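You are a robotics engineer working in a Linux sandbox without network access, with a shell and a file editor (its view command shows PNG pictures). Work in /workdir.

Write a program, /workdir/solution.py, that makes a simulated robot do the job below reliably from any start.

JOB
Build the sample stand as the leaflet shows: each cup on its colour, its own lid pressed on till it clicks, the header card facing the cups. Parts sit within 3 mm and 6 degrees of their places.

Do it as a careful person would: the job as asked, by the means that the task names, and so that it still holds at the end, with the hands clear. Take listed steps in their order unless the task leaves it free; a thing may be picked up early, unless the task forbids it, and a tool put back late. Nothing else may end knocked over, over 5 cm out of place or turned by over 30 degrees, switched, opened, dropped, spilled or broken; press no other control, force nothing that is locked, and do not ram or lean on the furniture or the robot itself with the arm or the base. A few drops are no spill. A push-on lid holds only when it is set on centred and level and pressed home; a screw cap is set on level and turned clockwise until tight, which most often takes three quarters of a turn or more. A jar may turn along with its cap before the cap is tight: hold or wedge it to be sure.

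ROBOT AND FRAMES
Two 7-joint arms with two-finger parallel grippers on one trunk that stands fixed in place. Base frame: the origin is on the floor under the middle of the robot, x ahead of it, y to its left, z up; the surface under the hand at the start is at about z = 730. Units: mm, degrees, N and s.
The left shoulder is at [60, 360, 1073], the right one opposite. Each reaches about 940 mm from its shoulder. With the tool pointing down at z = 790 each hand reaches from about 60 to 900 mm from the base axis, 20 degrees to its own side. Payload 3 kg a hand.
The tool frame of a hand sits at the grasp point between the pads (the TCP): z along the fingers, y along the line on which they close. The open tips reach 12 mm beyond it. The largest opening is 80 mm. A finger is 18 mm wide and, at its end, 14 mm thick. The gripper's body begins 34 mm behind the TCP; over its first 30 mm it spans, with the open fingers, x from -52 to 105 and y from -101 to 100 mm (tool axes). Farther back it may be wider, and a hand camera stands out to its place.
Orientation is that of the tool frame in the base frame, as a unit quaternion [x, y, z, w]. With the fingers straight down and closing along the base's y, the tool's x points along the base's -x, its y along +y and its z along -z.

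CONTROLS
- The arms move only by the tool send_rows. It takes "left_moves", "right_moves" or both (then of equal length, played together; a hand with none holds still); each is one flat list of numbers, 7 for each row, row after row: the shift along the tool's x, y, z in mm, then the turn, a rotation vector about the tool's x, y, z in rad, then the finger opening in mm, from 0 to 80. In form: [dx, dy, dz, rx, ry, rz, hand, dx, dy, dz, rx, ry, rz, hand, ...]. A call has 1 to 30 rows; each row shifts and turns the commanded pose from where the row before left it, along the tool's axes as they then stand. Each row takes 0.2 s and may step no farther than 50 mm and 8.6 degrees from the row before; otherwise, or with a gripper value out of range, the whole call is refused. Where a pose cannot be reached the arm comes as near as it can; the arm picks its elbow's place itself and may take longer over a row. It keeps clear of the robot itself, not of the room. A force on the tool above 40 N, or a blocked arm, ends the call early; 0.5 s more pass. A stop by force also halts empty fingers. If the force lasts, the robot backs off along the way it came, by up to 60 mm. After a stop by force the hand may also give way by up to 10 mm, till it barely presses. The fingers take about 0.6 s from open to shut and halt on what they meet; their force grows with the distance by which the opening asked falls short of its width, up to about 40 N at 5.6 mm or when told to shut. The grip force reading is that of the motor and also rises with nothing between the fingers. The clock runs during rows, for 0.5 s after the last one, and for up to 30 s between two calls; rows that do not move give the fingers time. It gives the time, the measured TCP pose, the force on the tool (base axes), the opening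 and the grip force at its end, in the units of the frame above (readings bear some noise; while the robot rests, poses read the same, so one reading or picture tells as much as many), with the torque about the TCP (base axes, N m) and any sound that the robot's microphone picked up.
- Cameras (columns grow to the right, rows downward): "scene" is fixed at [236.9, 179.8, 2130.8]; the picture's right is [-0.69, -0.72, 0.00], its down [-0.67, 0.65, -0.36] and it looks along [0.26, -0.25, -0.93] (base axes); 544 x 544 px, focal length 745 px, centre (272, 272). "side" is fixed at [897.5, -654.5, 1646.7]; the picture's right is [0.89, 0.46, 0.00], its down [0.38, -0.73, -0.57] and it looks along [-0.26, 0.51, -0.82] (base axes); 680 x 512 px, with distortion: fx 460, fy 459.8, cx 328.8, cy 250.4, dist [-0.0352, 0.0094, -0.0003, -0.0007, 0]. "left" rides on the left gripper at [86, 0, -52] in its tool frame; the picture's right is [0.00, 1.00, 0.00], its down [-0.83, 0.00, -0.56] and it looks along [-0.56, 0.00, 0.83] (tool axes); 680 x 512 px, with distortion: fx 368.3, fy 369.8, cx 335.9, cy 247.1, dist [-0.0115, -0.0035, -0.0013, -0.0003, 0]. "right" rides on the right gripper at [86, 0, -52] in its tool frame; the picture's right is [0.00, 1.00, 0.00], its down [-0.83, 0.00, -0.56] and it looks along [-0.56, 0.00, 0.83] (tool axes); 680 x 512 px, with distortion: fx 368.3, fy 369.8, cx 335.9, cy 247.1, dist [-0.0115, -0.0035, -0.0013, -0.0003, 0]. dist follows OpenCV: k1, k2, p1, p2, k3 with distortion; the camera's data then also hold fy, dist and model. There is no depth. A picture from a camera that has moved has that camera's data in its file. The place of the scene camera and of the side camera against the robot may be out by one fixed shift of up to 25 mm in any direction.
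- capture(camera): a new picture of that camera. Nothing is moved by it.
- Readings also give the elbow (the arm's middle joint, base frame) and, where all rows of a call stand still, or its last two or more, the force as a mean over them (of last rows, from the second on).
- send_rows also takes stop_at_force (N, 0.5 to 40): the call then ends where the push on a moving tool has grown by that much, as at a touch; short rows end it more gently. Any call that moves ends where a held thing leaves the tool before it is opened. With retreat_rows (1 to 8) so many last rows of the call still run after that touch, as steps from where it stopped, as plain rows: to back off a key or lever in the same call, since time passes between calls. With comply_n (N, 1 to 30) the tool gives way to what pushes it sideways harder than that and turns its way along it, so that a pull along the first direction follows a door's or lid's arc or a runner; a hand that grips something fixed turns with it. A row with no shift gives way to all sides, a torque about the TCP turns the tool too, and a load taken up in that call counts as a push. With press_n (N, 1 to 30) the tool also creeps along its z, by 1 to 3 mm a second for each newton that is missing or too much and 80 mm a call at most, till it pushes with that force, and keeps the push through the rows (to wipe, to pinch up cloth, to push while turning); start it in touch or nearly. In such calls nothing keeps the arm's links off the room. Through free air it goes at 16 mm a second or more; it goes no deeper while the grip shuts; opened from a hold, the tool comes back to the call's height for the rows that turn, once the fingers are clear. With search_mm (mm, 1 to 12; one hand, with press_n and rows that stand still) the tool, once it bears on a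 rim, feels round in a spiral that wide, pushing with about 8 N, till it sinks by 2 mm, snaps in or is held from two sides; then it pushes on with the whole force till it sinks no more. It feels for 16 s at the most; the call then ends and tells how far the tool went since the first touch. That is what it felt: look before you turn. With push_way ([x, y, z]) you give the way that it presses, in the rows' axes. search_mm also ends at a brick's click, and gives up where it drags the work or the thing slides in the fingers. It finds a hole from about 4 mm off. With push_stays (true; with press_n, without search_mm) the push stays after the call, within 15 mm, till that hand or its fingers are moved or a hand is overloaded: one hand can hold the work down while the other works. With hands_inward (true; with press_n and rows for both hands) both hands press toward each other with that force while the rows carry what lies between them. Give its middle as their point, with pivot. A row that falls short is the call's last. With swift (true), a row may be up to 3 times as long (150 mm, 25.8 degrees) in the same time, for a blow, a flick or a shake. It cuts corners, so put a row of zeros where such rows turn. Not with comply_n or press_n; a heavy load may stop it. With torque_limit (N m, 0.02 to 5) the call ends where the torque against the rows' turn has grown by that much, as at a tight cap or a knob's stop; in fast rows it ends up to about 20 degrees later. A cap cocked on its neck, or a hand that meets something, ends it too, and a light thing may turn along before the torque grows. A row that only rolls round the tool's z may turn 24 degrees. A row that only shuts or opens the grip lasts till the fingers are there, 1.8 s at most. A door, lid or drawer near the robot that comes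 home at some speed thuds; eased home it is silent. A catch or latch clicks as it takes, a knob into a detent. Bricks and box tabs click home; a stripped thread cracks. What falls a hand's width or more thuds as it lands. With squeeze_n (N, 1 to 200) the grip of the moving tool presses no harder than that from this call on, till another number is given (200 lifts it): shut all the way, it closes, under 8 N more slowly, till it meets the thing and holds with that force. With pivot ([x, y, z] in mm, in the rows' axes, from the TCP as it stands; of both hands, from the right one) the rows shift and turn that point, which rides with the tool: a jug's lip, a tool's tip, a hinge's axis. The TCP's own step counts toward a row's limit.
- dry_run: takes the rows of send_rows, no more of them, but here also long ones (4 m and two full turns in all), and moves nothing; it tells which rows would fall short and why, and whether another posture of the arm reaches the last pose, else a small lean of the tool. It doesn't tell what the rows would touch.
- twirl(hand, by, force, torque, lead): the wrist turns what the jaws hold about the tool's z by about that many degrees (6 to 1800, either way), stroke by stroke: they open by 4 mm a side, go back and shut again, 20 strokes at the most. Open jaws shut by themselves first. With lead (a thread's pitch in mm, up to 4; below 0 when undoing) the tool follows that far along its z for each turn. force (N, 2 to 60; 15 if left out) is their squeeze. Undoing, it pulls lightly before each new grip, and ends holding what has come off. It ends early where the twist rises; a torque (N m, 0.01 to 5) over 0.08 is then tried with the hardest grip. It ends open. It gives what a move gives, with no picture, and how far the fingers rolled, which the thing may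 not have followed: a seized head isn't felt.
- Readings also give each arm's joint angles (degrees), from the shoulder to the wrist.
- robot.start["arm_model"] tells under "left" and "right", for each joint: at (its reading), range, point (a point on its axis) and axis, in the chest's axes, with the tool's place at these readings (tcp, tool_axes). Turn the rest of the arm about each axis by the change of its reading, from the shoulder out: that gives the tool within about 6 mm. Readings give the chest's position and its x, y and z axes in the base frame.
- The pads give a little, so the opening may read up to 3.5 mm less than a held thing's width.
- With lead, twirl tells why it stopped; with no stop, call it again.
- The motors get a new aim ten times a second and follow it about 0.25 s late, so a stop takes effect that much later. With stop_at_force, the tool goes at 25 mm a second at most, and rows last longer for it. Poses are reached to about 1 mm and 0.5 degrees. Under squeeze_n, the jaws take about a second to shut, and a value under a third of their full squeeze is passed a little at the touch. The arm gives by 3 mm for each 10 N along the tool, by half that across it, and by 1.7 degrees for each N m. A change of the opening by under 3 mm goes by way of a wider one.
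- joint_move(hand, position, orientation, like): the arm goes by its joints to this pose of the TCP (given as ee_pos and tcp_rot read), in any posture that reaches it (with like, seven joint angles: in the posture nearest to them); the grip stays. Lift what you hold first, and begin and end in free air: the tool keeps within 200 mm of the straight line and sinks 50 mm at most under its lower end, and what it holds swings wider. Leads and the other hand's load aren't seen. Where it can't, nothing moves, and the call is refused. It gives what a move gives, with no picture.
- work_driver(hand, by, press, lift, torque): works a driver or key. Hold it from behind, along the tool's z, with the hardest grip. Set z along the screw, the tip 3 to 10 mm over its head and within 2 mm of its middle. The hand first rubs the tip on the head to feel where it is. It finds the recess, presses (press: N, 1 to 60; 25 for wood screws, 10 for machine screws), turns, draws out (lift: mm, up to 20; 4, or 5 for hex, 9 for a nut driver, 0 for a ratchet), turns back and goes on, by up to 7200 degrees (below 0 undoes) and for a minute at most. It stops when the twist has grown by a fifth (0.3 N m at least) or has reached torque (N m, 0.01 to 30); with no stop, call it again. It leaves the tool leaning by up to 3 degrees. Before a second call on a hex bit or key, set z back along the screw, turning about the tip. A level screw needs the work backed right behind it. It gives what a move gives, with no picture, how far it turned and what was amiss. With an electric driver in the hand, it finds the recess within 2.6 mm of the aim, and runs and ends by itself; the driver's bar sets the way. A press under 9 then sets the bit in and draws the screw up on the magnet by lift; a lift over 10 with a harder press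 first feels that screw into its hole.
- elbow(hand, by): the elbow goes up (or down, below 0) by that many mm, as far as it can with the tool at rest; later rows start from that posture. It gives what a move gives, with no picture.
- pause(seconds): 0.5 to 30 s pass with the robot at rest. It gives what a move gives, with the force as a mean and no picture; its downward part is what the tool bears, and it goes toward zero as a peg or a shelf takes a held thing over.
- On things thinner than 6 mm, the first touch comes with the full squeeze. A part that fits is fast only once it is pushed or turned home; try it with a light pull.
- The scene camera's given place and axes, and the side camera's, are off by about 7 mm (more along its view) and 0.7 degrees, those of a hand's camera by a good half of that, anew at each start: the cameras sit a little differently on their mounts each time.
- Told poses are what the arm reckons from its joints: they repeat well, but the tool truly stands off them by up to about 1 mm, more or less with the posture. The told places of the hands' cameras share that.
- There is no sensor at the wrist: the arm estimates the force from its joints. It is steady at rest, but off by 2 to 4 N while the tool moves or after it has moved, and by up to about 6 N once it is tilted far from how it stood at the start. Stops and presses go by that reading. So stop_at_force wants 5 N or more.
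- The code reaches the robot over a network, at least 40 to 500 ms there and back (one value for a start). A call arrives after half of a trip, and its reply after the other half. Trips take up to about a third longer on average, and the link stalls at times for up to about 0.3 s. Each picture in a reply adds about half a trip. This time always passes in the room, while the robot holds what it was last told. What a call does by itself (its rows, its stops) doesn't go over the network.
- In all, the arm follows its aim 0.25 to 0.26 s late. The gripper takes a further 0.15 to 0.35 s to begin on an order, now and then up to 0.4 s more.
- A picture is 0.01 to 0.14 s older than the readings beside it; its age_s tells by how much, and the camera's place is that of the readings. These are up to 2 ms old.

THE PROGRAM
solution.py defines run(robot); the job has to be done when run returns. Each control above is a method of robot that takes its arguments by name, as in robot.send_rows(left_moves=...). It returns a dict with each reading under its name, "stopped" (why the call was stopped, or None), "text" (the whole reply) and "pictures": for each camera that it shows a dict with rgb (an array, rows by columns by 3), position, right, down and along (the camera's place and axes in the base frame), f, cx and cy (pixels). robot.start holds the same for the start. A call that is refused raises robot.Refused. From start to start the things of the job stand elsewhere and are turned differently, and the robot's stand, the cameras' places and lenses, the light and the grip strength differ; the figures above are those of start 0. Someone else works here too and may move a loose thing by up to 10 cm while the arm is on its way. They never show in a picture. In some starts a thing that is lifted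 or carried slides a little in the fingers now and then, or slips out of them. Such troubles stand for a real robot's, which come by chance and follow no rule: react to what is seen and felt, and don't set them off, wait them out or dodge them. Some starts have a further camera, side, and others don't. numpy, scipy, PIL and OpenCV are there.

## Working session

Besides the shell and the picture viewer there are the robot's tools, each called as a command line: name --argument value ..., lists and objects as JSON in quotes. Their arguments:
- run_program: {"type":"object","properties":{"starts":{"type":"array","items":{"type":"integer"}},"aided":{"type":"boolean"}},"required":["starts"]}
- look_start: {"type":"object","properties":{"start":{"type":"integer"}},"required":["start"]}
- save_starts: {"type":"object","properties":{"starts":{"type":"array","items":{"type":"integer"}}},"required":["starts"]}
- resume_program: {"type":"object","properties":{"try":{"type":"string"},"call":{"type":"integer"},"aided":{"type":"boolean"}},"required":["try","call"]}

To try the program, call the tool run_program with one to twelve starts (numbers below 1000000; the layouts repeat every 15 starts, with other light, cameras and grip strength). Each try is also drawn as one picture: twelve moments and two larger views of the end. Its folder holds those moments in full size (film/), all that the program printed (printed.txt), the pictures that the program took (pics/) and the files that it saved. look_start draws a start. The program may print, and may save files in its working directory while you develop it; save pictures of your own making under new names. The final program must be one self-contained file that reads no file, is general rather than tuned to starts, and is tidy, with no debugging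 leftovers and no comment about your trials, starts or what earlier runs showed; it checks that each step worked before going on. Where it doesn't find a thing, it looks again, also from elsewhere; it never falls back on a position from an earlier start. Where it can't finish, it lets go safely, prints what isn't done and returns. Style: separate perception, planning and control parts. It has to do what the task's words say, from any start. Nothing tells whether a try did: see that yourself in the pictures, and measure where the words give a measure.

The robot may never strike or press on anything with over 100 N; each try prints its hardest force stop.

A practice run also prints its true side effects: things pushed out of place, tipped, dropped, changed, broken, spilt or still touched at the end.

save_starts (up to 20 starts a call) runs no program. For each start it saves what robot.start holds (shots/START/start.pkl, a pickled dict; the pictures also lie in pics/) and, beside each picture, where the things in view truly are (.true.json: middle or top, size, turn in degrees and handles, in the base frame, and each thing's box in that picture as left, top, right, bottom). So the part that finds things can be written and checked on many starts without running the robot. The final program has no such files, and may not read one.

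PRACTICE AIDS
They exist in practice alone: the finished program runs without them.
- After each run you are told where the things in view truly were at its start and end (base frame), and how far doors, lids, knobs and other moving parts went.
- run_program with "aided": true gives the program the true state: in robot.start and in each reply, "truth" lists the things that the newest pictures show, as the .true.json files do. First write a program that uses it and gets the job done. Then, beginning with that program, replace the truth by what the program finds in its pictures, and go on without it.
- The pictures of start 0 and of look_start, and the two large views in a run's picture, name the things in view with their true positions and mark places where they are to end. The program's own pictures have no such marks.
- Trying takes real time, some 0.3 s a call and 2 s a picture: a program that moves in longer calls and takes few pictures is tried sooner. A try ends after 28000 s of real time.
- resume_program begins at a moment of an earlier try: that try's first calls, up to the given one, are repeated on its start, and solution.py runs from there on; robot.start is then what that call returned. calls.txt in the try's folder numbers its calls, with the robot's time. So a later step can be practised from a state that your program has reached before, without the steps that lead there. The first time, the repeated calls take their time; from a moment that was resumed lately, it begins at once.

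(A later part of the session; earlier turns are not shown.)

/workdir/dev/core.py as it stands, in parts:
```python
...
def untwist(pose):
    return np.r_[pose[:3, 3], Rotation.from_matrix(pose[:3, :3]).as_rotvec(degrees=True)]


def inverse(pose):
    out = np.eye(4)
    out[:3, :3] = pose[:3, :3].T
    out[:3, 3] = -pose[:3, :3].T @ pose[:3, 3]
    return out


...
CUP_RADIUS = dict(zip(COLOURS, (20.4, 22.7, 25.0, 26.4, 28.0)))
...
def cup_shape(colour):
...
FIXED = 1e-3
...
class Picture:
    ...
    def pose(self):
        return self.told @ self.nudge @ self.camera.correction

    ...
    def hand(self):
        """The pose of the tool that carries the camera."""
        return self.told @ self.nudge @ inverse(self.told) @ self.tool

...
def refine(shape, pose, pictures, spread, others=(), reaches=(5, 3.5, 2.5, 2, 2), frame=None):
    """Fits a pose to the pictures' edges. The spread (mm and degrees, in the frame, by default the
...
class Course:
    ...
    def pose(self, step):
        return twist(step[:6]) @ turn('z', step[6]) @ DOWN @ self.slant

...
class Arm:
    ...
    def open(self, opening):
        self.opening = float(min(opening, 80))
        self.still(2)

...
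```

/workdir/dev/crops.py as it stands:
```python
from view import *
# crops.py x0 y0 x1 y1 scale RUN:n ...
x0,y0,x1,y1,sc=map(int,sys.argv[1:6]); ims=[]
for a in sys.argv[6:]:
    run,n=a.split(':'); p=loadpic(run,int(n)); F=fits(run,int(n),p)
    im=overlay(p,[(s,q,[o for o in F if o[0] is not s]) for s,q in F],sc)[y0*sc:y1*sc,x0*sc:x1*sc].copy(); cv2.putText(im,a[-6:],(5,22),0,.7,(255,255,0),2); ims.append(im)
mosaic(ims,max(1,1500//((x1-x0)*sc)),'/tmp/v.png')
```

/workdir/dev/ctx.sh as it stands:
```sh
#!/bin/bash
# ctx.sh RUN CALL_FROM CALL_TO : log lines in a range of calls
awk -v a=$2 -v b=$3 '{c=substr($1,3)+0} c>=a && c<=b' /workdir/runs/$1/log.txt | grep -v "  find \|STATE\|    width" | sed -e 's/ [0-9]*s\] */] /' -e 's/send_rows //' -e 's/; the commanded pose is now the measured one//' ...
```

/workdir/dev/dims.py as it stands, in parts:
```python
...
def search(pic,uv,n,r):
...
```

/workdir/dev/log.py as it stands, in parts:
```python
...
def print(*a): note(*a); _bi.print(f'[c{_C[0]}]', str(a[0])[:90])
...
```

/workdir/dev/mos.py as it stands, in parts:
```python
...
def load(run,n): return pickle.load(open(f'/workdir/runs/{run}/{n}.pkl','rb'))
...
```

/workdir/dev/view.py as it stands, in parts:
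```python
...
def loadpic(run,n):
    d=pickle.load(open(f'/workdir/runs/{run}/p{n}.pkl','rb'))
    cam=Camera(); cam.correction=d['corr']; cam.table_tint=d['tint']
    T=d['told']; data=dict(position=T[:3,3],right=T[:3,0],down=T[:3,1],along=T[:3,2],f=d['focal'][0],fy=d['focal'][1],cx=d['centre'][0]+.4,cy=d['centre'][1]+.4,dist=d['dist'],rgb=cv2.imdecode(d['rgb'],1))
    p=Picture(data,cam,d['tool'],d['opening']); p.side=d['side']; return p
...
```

```bash
cd /workdir; dev/ctx.sh 030_start22 222 244 130 | grep -v "stop_at_force\|shut\|lifted"; echo; dev/ctx.sh 030_start22 398 408 130 | grep -v "stop_at_force"; echo; dev/ctx.sh 030_start22 590 602 130 | grep -v "stop_at_force\|shut\|lifted"; echo;  dev/ctx.sh 030_start22 664 695 130 | grep -v "stop_at_force\|shut\|lifted"; grep -h "passed its limit" runs/030_start15/log.txt runs/030_start5/log.txt | cut -c1-150
```

```text
[c222 p59] {} hardest press of base, trunk or arm so far: 31 N
[c223 p60] hand yellow cup agree 0.65/184 moved [ 0. 0.02 0.48 -0.19 -0.09 -0. ]
[c224 p60] {} hardest press of base, trunk or arm so far: 31 N
[c225 p61] hand yellow cup agree 0.63/184 moved [-0. -0.04 0.07 -0.13 -0.04 -0. ]
[c226 p61] {} hardest press of base, trunk or arm so far: 31 N
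[c227 p62] hand yellow cup agree 0.59/186 moved [ 2.25 0.05 -0.18 -0.38 3.78 -0.01]
[c227 p62] see stand agree 0.84/337 moved [ 0.07 0.99 0.08 -0. -0. -0.15]
[c228 p62] {} hardest press of base, trunk or arm so far: 31 N
[c228 p62] settle [ 0.35 0.22 -0.18 -0.09 -0.03 -0.19]
[c229 p62] feel short 23.96 F [ 0.6 -1.6 1.8]
[c230 p63] hand yellow cup agree 0.55/185 moved [ 0. -0.03 -0.01 -0.29 0.09 0. ]
[c230 p63] see stand agree 0.85/270 moved [ 0.25 0.14 0.04 -0. -0. -0.01]
[c230 p63] misfit yellow cup 24.01 [ 0.28 0.33 23.86 0.44 -0.02 0.23]
[c231 p63] {'comply_n': 4} hardest press of base, trunk or arm so far: 31 N
[c232 p63] {} hardest press of base, trunk or arm so far: 31 N
[c233 p64] hand yellow cup agree 0.56/185 moved [-0. 0.01 0.08 0.04 0.22 0. ]
[c233 p64] see stand agree 0.78/320 moved [-0.29 -0.02 0.14 -0. -0. -0. ]
[c234 p64] {} hardest press of base, trunk or arm so far: 31 N
[c234 p64] settle [-0.34 -0.07 0. -0.39 0.18 -0.21]
[c235 p64] feel short 23.63 F [ 1.1 -0.1 0.2]
[c236 p65] hand yellow cup agree 0.59/185 moved [-0. 0.02 -0.02 -0.1 -0. 0. ]
[c236 p65] see stand agree 0.86/270 moved [ 0.15 -0.24 -0.01 -0. -0. -0. ]
[c236 p65] misfit yellow cup 23.91 [ 1.27 0.21 23.67 0.63 0.01 0.26]
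[c237 p65] {'comply_n': 4} hardest press of base, trunk or arm so far: 31 N
[c238 p65] {} hardest press of base, trunk or arm so far: 31 N
[c239 p66] hand yellow cup agree 0.57/185 moved [-0. -0.02 -0.01 0.08 -0.03 -0. ]
[c239 p66] see stand agree 0.80/325 moved [-0.3 0.17 -0.06 -0. -0. -0.01]
[c240 p66] {} hardest press of base, trunk or arm so far: 31 N
[c240 p66] settle [-0.31 -0.32 -0.1 -0.27 -0.08 0.26]
[c241 p66] feel short 23.52 F [-0.1 -1.5 1.6]
[c242 p67] hand yellow cup agree 0.65/185 moved [-0. 0.04 -0.01 -0.02 -0.01 0. ]
[c242 p67] see stand agree 0.87/270 moved [ 0.15 0.02 -0.01 -0. -0. 0.03]
[c242 p67] misfit yellow cup 23.89 [ 1.07 -0.29 23.62 0.63 -0.34 -0.24]
[c243 p67] {'comply_n': 4} hardest press of base, trunk or arm so far: 31 N
[c243 p67] Trouble: the yellow cup does not go into its place.
[c244 p67] {} hardest press of base, trunk or arm so far: 31 N

[c398 p115] hand black cup agree 0.61/201 moved [-0. 0.03 -0.07 -0.02 -0.06 0. ]
[c398 p115] see stand agree 0.73/679 moved [ 0.35 0.32 -0.01 -0.01 0. -0.02]
[c399 p115] {} hardest press of base, trunk or arm so far: 31 N
[c399 p115] settle [ 0.15 0.23 -0.29 0.11 -0.02 0.07]
[c400 p115] feel short -0.01 F [ 0.9 -0.6 0.9]
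[c401 p116] hand black cup agree 0.62/173 moved [-0.74 -0.07 0.02 -0.23 -2.7 0.01]
[c401 p116] see stand agree 0.61/477 moved [-0.05 -0.27 0.07 -0. -0. 0.02]
[c401 p116] misfit black cup 3.41 [ 3.17 0.31 0.31 0.12 -2.78 -0.13]
[c402 p116] {'comply_n': 4} hardest press of base, trunk or arm so far: 31 N
[c403 p116] {} hardest press of base, trunk or arm so far: 31 N
[c404 p117] hand black cup agree 0.50/198 moved [ 0.01 -0.04 0.02 -0.01 0.08 0. ]
[c404 p117] see stand agree 0.71/639 moved [-0.16 0.26 -0.33 -0. -0. -0.03]
[c405 p117] {} hardest press of base, trunk or arm so far: 31 N
[c405 p117] settle [ 0.43 -0.19 -0.65 -0.17 0.03 0.06]
[c406 p117] feel short 15.77 F [0.9 0.2 0.6]
[c407 p118] hand black cup agree 0.14/180 moved [-0. -0.13 -0.24 0.07 0.81 0. ]
[c407 p118] Trouble: the black cup is not in the fingers as it was taken.
[c408 p118] {} hardest press of base, trunk or arm so far: 31 N

[c590 p173] hand card agree 0.94/144 moved [ 0.48 0.11 0.08 -0.18 -0.29 -0.07]
[c591 p173] {} hardest press of base, trunk or arm so far: 31 N
[c592 p173] {} hardest press of base, trunk or arm so far: 31 N
[c593 p174] hand card agree 0.93/146 moved [-0.16 -0.1 1.1 0.05 -0.12 0.13]
[c594 p174] {} hardest press of base, trunk or arm so far: 31 N
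[c595 p175] hand card agree 0.88/146 moved [ 0.17 0.01 -0.01 -0.01 0.17 -0.04]
[c595 p175] see stand agree 0.56/719 moved [ 0.31 -0.17 -0.31 0.01 0.01 -0.12]
[c596 p175] {} hardest press of base, trunk or arm so far: 31 N
[c597 p175] {} hardest press of base, trunk or arm so far: 31 N
[c598 p175] {} hardest press of base, trunk or arm so far: 31 N
[c598 p175] settle [-0.3 -0.24 -0.55 -0.14 -0.01 0.17]
[c599 p175] feel short 13.25 F [-0.9 -0.5 0.3]
[c600 p175] {'press_n': 9, 'search_mm': 3} the right tool went since the first touch: [2.3, -6.4, -0.1] | hardest press of base, t
[c600 p175] press 9 None [462.1 2.2 833.3] F [-1.2 0.1 4.6] w 4.5
[c601 p176] hand card agree 0.85/138 moved [ 0.34 0.03 0.63 -0.4 0.52 0.03]
[c601 p176] see stand agree 0.37/600 moved [-2.56 -1.27 -0.36 -0. 0. 0.01]
[c601 p176] Trouble: the stand is not where it was.
[c602 p176] {} hardest press of base, trunk or arm so far: 31 N
[c602 p176] still held True

[c664 p197] {} hardest press of base, trunk or arm so far: 31 N
[c665 p197] {} hardest press of base, trunk or arm so far: 31 N
[c665 p197] settle [ 0.01 -0.26 0.02 -0.04 -0.26 -0.07]
[c666 p197] feel short 0.48 F [ 0.1 -0.2 -0.7]
[c667 p197] {'squeeze_n': 30} hardest press of base, trunk or arm so far: 31 N
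[c668 p197] {} hardest press of base, trunk or arm so far: 31 N
[c669 p198] hand card agree 0.97/146 moved [ 0.61 0.1 -0.03 -0.24 0.11 -0.05]
[c670 p198] {} hardest press of base, trunk or arm so far: 31 N
[c671 p198] {} hardest press of base, trunk or arm so far: 31 N
[c672 p199] hand card agree 0.95/148 moved [-0.17 -0.06 1.01 0.08 0.05 0.1 ]
[c673 p199] {} hardest press of base, trunk or arm so far: 31 N
[c674 p200] hand card agree 0.88/148 moved [ 0.19 -0.03 -0.34 0.04 -0.18 -0.02]
[c674 p200] see stand agree 0.65/714 moved [ 1.23 -0.21 -0.63 -0. 0. -0.01]
[c675 p200] {} hardest press of base, trunk or arm so far: 31 N
[c676 p200] {} hardest press of base, trunk or arm so far: 31 N
[c676 p200] settle [-0.18 0.07 -1.14 0.12 0.07 0.1 ]
[c677 p200] feel short 2.34 F [ 0. -0.9 0.4]
[c678 p201] hand card agree 0.85/140 moved [ 0.2 -0.12 0.94 0.3 1.3 -0.06]
[c678 p201] see stand agree 0.63/596 moved [ 0.35 -0.05 -0.1 0. 0.01 -0.03]
[c678 p201] misfit card 3.22 [-2.14 -0.54 -0.6 -0.48 1.23 0.04]
[c679 p201] {'comply_n': 4} hardest press of base, trunk or arm so far: 31 N
[c680 p201] {} hardest press of base, trunk or arm so far: 31 N
[c681 p202] hand card agree 0.87/148 moved [-0.25 0.09 -0.46 -0.29 -0.97 0.09]
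[c681 p202] see stand agree 0.68/698 moved [-0.49 0.38 0.07 -0. 0. 0.04]
[c682 p202] {} hardest press of base, trunk or arm so far: 31 N
[c683 p202] {} hardest press of base, trunk or arm so far: 31 N
[c683 p202] settle [-0.18 -0.26 -0.38 -0.26 0.13 -0.27]
[c684 p202] feel short 1.38 F [-1.3 -1. 0. ]
[c685 p203] hand card agree 0.83/140 moved [ 0.02 -0.07 0.33 0.23 1.11 -0.02]
[c685 p203] see stand agree 0.64/588 moved [ 0.23 -0.15 -0.27 -0. 0.01 -0.03]
[c685 p203] misfit card 3.4 [-2.35 -0.21 -0.85 -0. 1.13 0.3 ]
[c686 p203] {'comply_n': 4} hardest press of base, trunk or arm so far: 31 N
[c687 p203] {} hardest press of base, trunk or arm so far: 31 N
[c688 p204] hand card agree 0.90/148 moved [-0.02 0.07 -0.65 -0.23 -1.33 0.02]
[c688 p204] see stand agree 0.68/699 moved [ 0.06 -0.14 0.14 0. 0. 0.02]
[c689 p204] {} hardest press of base, trunk or arm so far: 31 N
[c690 p204] {} hardest press of base, trunk or arm so far: 31 N
[c691 p204] {} hardest press of base, trunk or arm so far: 31 N
[c691 p204] settle [ 0.25 -0.46 -0.03 -0.1 -0.09 -0.2 ]
[c692 p204] feel short 1.83 F [ 0. -1.9 0.8]
[c693 p205] hand card agree 0.85/140 moved [ 0.01 -0.06 0.63 0.22 1.26 -0.01]
[c693 p205] see stand agree 0.62/589 moved [-0.02 -0.11 -0.04 0. 0. -0.02]
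[c693 p205] misfit card 3.1 [-2.09 -0.23 -0.75 -0.14 1.08 0.29]
[c694 p205] {'comply_n': 4} hardest press of base, trunk or arm so far: 31 N
[c694 p205] Trouble: the card does not go into its place.
[c695 p205] {} hardest press of base, trunk or arm so far: 31 N
[c695 p205] still held True
[c109 p32 324s]   send_rows {'squeeze_n': 20} stopped in row 1 (right hand): the force on the tool passed its limit at 40 N (the readings are from aft
[c587 p178 1660s]   send_rows {'squeeze_n': 20} stopped in row 1 (right hand): the force on the tool passed its limit at 40 N (the readings are from a
```

```bash
cd /workdir; grep -n "hardest press" runs/030_*/log.txt | awk -F: '!s[$1]++' | cut -c1-220; f=runs/030_start22/log.txt; n=$(grep -n "hardest press" $f | head -1 | cut -d: -f1); sed -n "$((n-8)),$((n+2))p" $f | cut -c1-170; for r in runs/030_*; do awk '/TAKE/{t=$5} /heard: snap/{s=$0; sub(/.*press_n.: /,"",s); sub(/}.*/,"",s); if(s!~/\[/) printf "%s:%s ",t,s; else printf "%s:other ",t}' $r/log.txt; echo; done;  dev/ctx.sh 030_start21 410 423 130 | grep -v "stop_at_force"; cd dev; python3 crops.py 216 200 456 512 2 030_start22:61 030_start22:62 030_start22:63 030_start21:113 030_start21:114 030_start21:115
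```

```text
runs/030_start22/log.txt:138:[c169 p46 448s]   send_rows {} the right forearm leant on something, up to 33 N | hardest press of base, trunk or arm so far: 31 N
[c160 p44 419s] TAKE peg right cost 21.5 at [ 912. -152.  746.] lean 39 roll 169 w 55.8 72 rough 
[c162 p45 428s]   see peg agree 0.95/152 moved [ 1.06  0.3   0.02  0.   -0.    0.37]
[c164 p45 431s]   settle [-0.16  0.16 -0.67  0.24 -0.23  0.12]
[c165 p45 432s]   feel short 0.03 F [0.  0.7 0.5]
[c166 p45 435s]   shut 55.4 17.0
[c168 p46 439s]   hand peg agree 0.30/128 moved [-0.03  0.02  0.23  0.04 -0.66 -0.04]
[c168 p46 439s]     width 55.4
[c168 p46 439s]   lifted peg 55.4 17.7
[c169 p46 448s]   send_rows {} the right forearm leant on something, up to 33 N | hardest press of base, trunk or arm so far: 31 N
[c170 p47 450s]   hand peg agree 0.27/128 moved [ 0.03 -0.02  0.27  0.06 -0.99 -0.03]
[c170 p47 450s]     width 55.4
yellow:14 
yellow:14 green:14 red:14 blue:22 
yellow:14 green:14 red:14 blue:14 black:14 
yellow:14 green:14 red:14 blue:14 black:14 
yellow:14 green:14 
yellow:14 

yellow:14 red:14 
yellow:14 green:14 red:14 blue:22 

yellow:14 green:14 red:14 
yellow:14 green:14 red:14 blue:14 black:14 
[c410 p113] hand green lid agree 0.93/137 moved [-0.32 0.11 1.47 0.33 1.02 0. ]
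[c412 p114] hand green lid agree 0.89/138 moved [-0.01 0.02 0.01 0. -0. -0. ]
[c412 p114] see stand agree 0.66/555 moved [ 0.87 -0.73 0.06 -0.01 0. 0.08]
[c412 p114] see green cup agree 0.72/96 moved [-0.43 -0.49 0. 0. 0. -0.01]
[c417 p114] settle [-0.05 0.28 -0.01 0.21 -0.02 -0.07]
[c418 p114] feel short 4.8 F [-0.7 -0.1 1.7]
[c419 p114] press 14 None [579.8 29.9 808.1] F [-1.6 -0.2 12.3] w 47.9
[c420 p114] press 22 None [580.3 30.6 798.7] F [-0.6 1.3 11.8] w 48.0
[c421 p114] press 30 None [580.5 31.3 792. ] F [-1.4 3.9 14.3] w 44.8
[c422 p115] hand green lid agree 0.45/31 moved [ 0.01 -0.02 -0.07 0.01 0.19 0. ]
[c422 p115] see stand agree 0.22/418 moved [ 0.79 -0.49 0.02 -0. 0. 0.02]
[c422 p115] Trouble: the stand is not where it was.
[c423 p115] still held False
```

View /tmp/v.png

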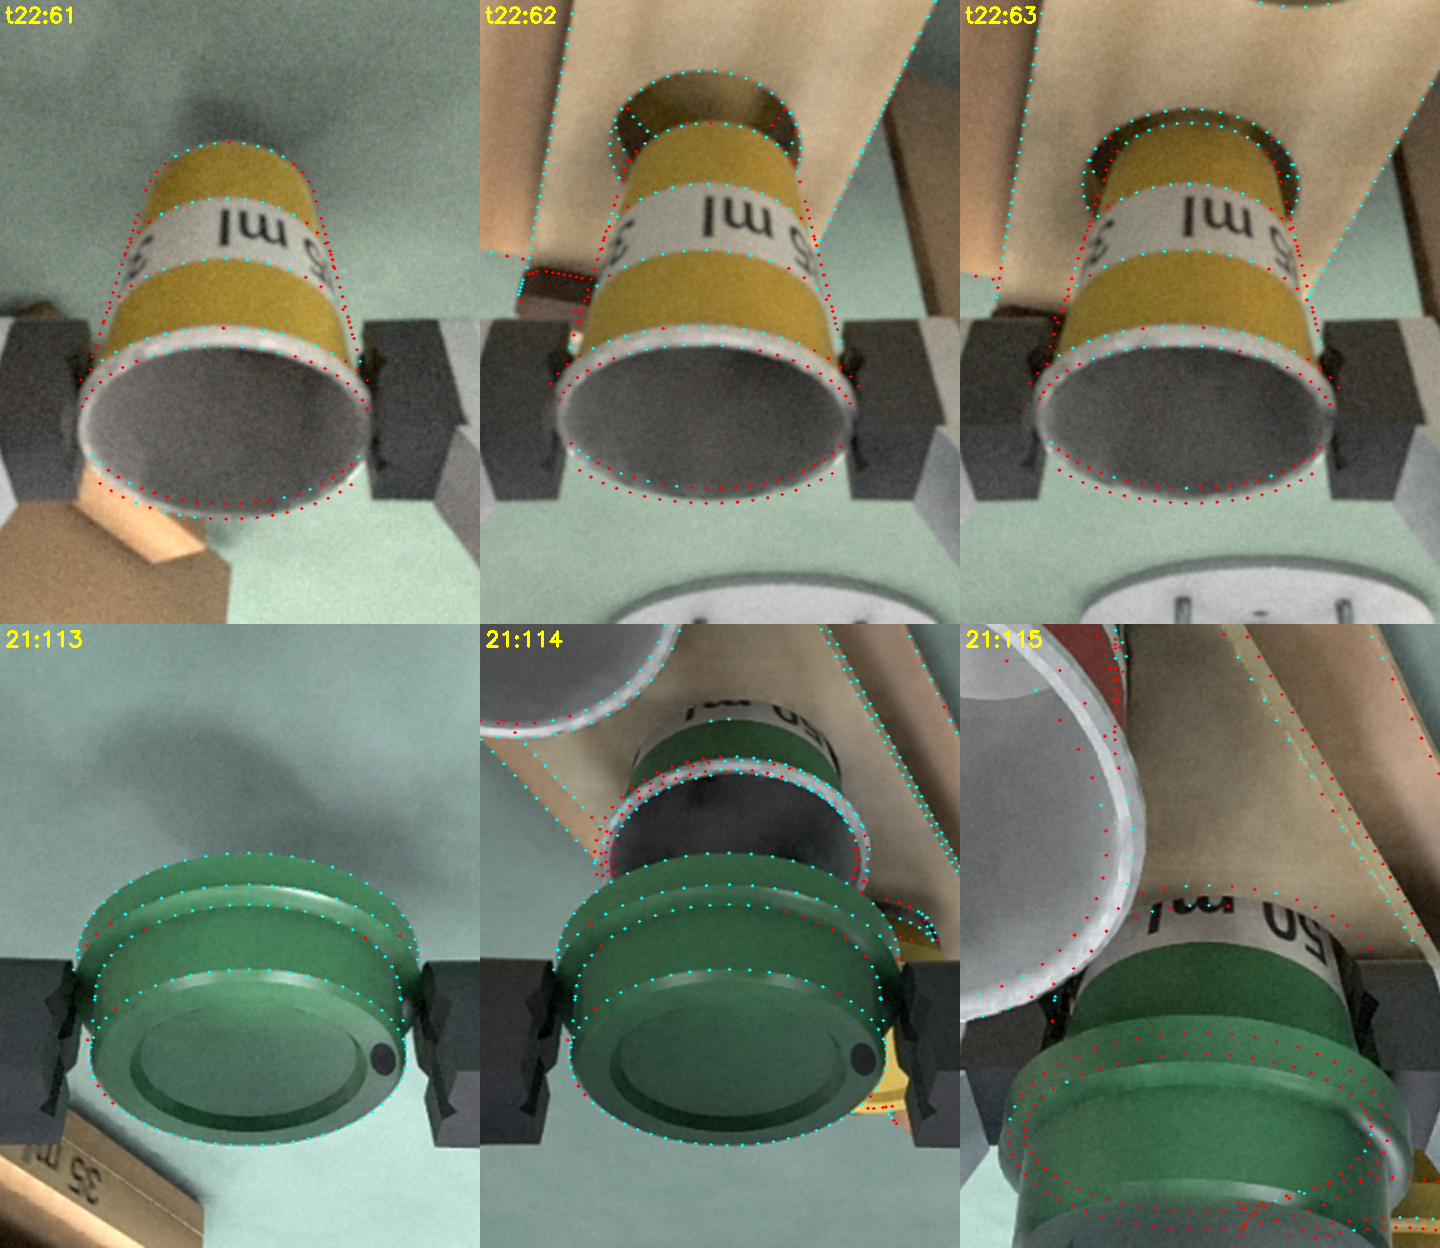

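```bash
cd /workdir; cp -r src src_v4; cd dev; cat > t24.py <<'EOF'
from view import *
import re
class Sq(Squeezed):
    def __init__(s,shape,sx,sy): super().__init__(shape,sy); s.scale=np.array([sx,sy,1.])
for run in ('030_start22','030_start13','030_start5','030_start18'):
    fs=sorted(glob.glob(f'/workdir/runs/{run}/f*_hand_cup.pkl'),key=lambda f:int(re.search(r'/f(\d+)_',f)[1])); last=None
    for f in fs:
        n=int(re.search(r'/f(\d+)_',f)[1]); d=pickle.load(open(f,'rb'))
        if d['colour']==last: continue
        last=d['colour']; p=loadpic(run,n); sh=cup_shape(last); D=2*CUP_RADIUS[last]; R=[]
        for sx in (.96,.98,1,1.02,1.04,1.06):
            for ex in (-3,-2,-1,0,1,2):
                r=refine(Sq(sh,sx,(p.opening+ex)/D),p.hand@d['start'],[p],(.05,.3,3,.5,1,FIXED),(),(5,3,2,2),p.hand); R.append((round(r.agreement,2),sx,ex,untwist(inverse(p.hand)@r.pose@inverse(d['start'])).round(1).tolist()))
        R.sort(reverse=True); print(run[-2:],n,last,'dent',round(D-p.opening,1),R[0],[r[:3] for r in R[1:3]],'now',[r[0] for r in R if r[1:3]==(1,1)])
EOF
python3 t24.py
```

```text
22 60 yellow dent 3.0 (np.float64(0.73), 1.06, 0, [0.0, 0.0, -0.2, -0.3, -0.1, -0.0]) [(np.float64(0.7), 1.04, 1), (np.float64(0.67), 1.06, 1)] now [np.float64(0.61)]
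22 95 green dent 1.6 (np.float64(0.64), 1, 1, [-0.0, -0.0, 0.2, 0.3, -0.2, -0.0]) [(np.float64(0.62), 1.04, 1), (np.float64(0.61), 1.06, 1)] now [np.float64(0.64)]
22 101 red dent 2.0 (np.float64(0.7), 1.04, 0, [-0.0, -0.1, -0.1, 0.3, -0.5, -0.0]) [(np.float64(0.67), 1.02, 0), (np.float64(0.61), 1.04, -1)] now [np.float64(0.37)]
22 107 blue dent 1.3 (np.float64(0.68), 1.02, 1, [0.0, -0.0, -0.2, 0.1, -0.5, 0.0]) [(np.float64(0.63), 0.98, 1), (np.float64(0.61), 0.98, 0)] now [np.float64(0.59)]
22 113 black dent 0.6 (np.float64(0.66), 1, 0, [-0.0, -0.1, -0.0, 0.1, -0.0, -0.0]) [(np.float64(0.6), 0.98, 0), (np.float64(0.52), 1, -1)] now [np.float64(0.5)]
13 44 yellow dent 1.0 (np.float64(0.8), 1.06, 0, [0.0, 0.0, -0.3, -0.1, -0.0, -0.0]) [(np.float64(0.74), 1.02, 0), (np.float64(0.72), 1.04, 0)] now [np.float64(0.5)]
13 50 green dent 2.4 (np.float64(0.82), 1.04, 0, [-0.0, -0.1, -0.5, 0.0, -0.4, -0.0]) [(np.float64(0.75), 0.98, 0), (np.float64(0.72), 1, 0)] now [np.float64(0.51)]
13 57 red dent 3.3 (np.float64(0.74), 1, 0, [-0.0, -0.1, -0.1, 0.2, -0.6, -0.0]) [(np.float64(0.65), 1.02, 0), (np.float64(0.62), 0.98, 0)] now [np.float64(0.52)]
13 63 blue dent 0.8 (np.float64(0.64), 1.04, 1, [-0.0, -0.1, -0.5, -0.0, -0.5, -0.0]) [(np.float64(0.64), 1.02, 0), (np.float64(0.6), 1, 0)] now [np.float64(0.58)]
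13 69 black dent 3.6 (np.float64(0.58), 1.02, 1, [-0.0, 0.1, -0.5, 0.0, -0.7, 0.0]) [(np.float64(0.58), 1, 1), (np.float64(0.57), 0.98, 1)] now [np.float64(0.58)]
t5 61 yellow dent 2.2 (np.float64(0.76), 1, 0, [-0.0, 0.0, 0.2, -0.1, -0.2, 0.0]) [(np.float64(0.74), 1.04, 0), (np.float64(0.74), 1.02, 0)] now [np.float64(0.47)]
t5 86 green dent 2.8 (np.float64(0.74), 0.98, 1, [0.0, -0.0, 0.2, 0.4, -0.5, 0.0]) [(np.float64(0.71), 1, 1), (np.float64(0.7), 1.02, 0)] now [np.float64(0.71)]
t5 92 red dent 2.5 (np.float64(0.7), 1.04, 2, [0.0, 0.0, -0.0, 0.2, -0.4, -0.0]) [(np.float64(0.67), 1.06, 2), (np.float64(0.62), 1.06, 1)] now [np.float64(0.5)]
t5 100 blue dent 1.3 (np.float64(0.69), 0.96, 1, [0.0, -0.0, -0.0, 0.1, -0.1, 0.0]) [(np.float64(0.62), 0.98, 1), (np.float64(0.59), 0.98, 0)] now [np.float64(0.52)]
t5 106 black dent 3.5 (np.float64(0.67), 0.98, 1, [0.0, -0.1, -0.1, 0.5, -0.4, 0.0]) [(np.float64(0.61), 1, 1), (np.float64(0.59), 0.96, 1)] now [np.float64(0.61)]
18 46 yellow dent 1.6 (np.float64(0.78), 1, 0, [-0.0, 0.0, -0.0, -0.1, -0.3, 0.0]) [(np.float64(0.75), 0.98, 0), (np.float64(0.73), 1.02, 0)] now [np.float64(0.66)]
18 52 green dent 1.6 (np.float64(0.75), 0.98, 0, [-0.0, -0.0, -0.2, 0.2, -1.2, -0.0]) [(np.float64(0.65), 0.98, -1), (np.float64(0.63), 0.96, 0)] now [np.float64(0.38)]
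18 58 red dent 0.9 (np.float64(0.74), 0.98, 0, [0.0, -0.0, 0.2, -0.0, 0.1, -0.0]) [(np.float64(0.73), 1, 0), (np.float64(0.61), 0.98, 1)] now [np.float64(0.54)]
18 64 blue dent 4.1 (np.float64(0.66), 0.98, 0, [0.0, -0.0, -0.1, 0.1, -0.5, -0.0]) [(np.float64(0.64), 1, 0), (np.float64(0.59), 0.96, 0)] now [np.float64(0.42)]
18 70 black dent 0.7 (np.float64(0.63), 1, 0, [0.0, -0.1, -0.2, 0.0, -0.5, 0.0]) [(np.float64(0.58), 0.96, 1), (np.float64(0.58), 0.96, 0)] now [np.float64(0.48)]
```

```bash
cd /workdir; grep -h "dry_run" runs/0[23]*/log.txt | sed 's/.*dry_run//' | cut -c1-300 | shuf -n 8 --random-source=solution.py; grep -h "dry_run" runs/030*/log.txt | wc -l;  grep -h "out of reach" runs/0[23]*/log.txt | wc -l; dev/ctx.sh 030_start21 250 262 130;  dev/ctx.sh 030_start15 104 110 200; dev/ctx.sh 030_start5 582 588 200
```

```text
 {} right hand would fall short: row 14, 15 (row 14: the arm would meet the other arm; short by 9.0 mm and 1.0 degrees; another posture of the arm reaches the last pose)
1
14
[c251 p68] see red cup agree 0.82/157 moved [-0.29 0.13 0.26 0.15 0.04 -0. ]
[c251 p68] misfit red cup 1.02 [ 0.65 -0.08 0.57 0.06 -0.68 0.2 ]
[c252 p68] TAKE blue cup left cost 0.0 at [424. 168. 782.] lean 0 roll -18 w 52.8 67 
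[c254 p69] see blue cup agree 0.80/199 moved [ 0.52 -0.45 0.46 0. 0. -0. ]
[c256 p69] settle [ 0.31 -0.33 0.9 0.25 0.4 0.03]
[c257 p69] feel short -0.2 F [-1. -0.9 1.1]
[c259 p69] shut 47.6 0.1
[c261 p70] hand blue cup agree 0.04/191 moved [-0. -0.04 0.09 -0.01 1.02 -0. ]
[c261 p70] Trouble: the blue cup is not in the fingers as it was taken.
[c104 p32] see peg agree 0.81/124 moved [ 0.51 -0.29 0.03 0. 0. -0.13]
[c107 p32] settle [-0.71 0.08 -0.4 0. -0. 0.09]
[c108 p32] feel short 0.1 F [ 0.5 -0.1 3.3]
[c109 p32] {'squeeze_n': 20} stopped in row 1 (right hand): the force on the tool passed its limit at 40 N (the readings are from after the stop)
[c109 p32] shut 19.4 0.2
[c109 p32] Trouble: the fingers missed the peg.
[c583 p178] see black lid agree 0.72/152 moved [ 0.41 -0.15 -0.22 -0. 0. -0. ]
[c585 p178] settle [ 0.09 0.1 0.39 -0.31 0.08 -0.06]
[c586 p178] feel short 0.61 F [1. 2.1 2.1]
[c587 p178] {'squeeze_n': 20} stopped in row 1 (right hand): the force on the tool passed its limit at 40 N (the readings are from after the stop)
[c587 p178] shut 66.0 0.1
[c587 p178] Trouble: the fingers missed the black lid.
```

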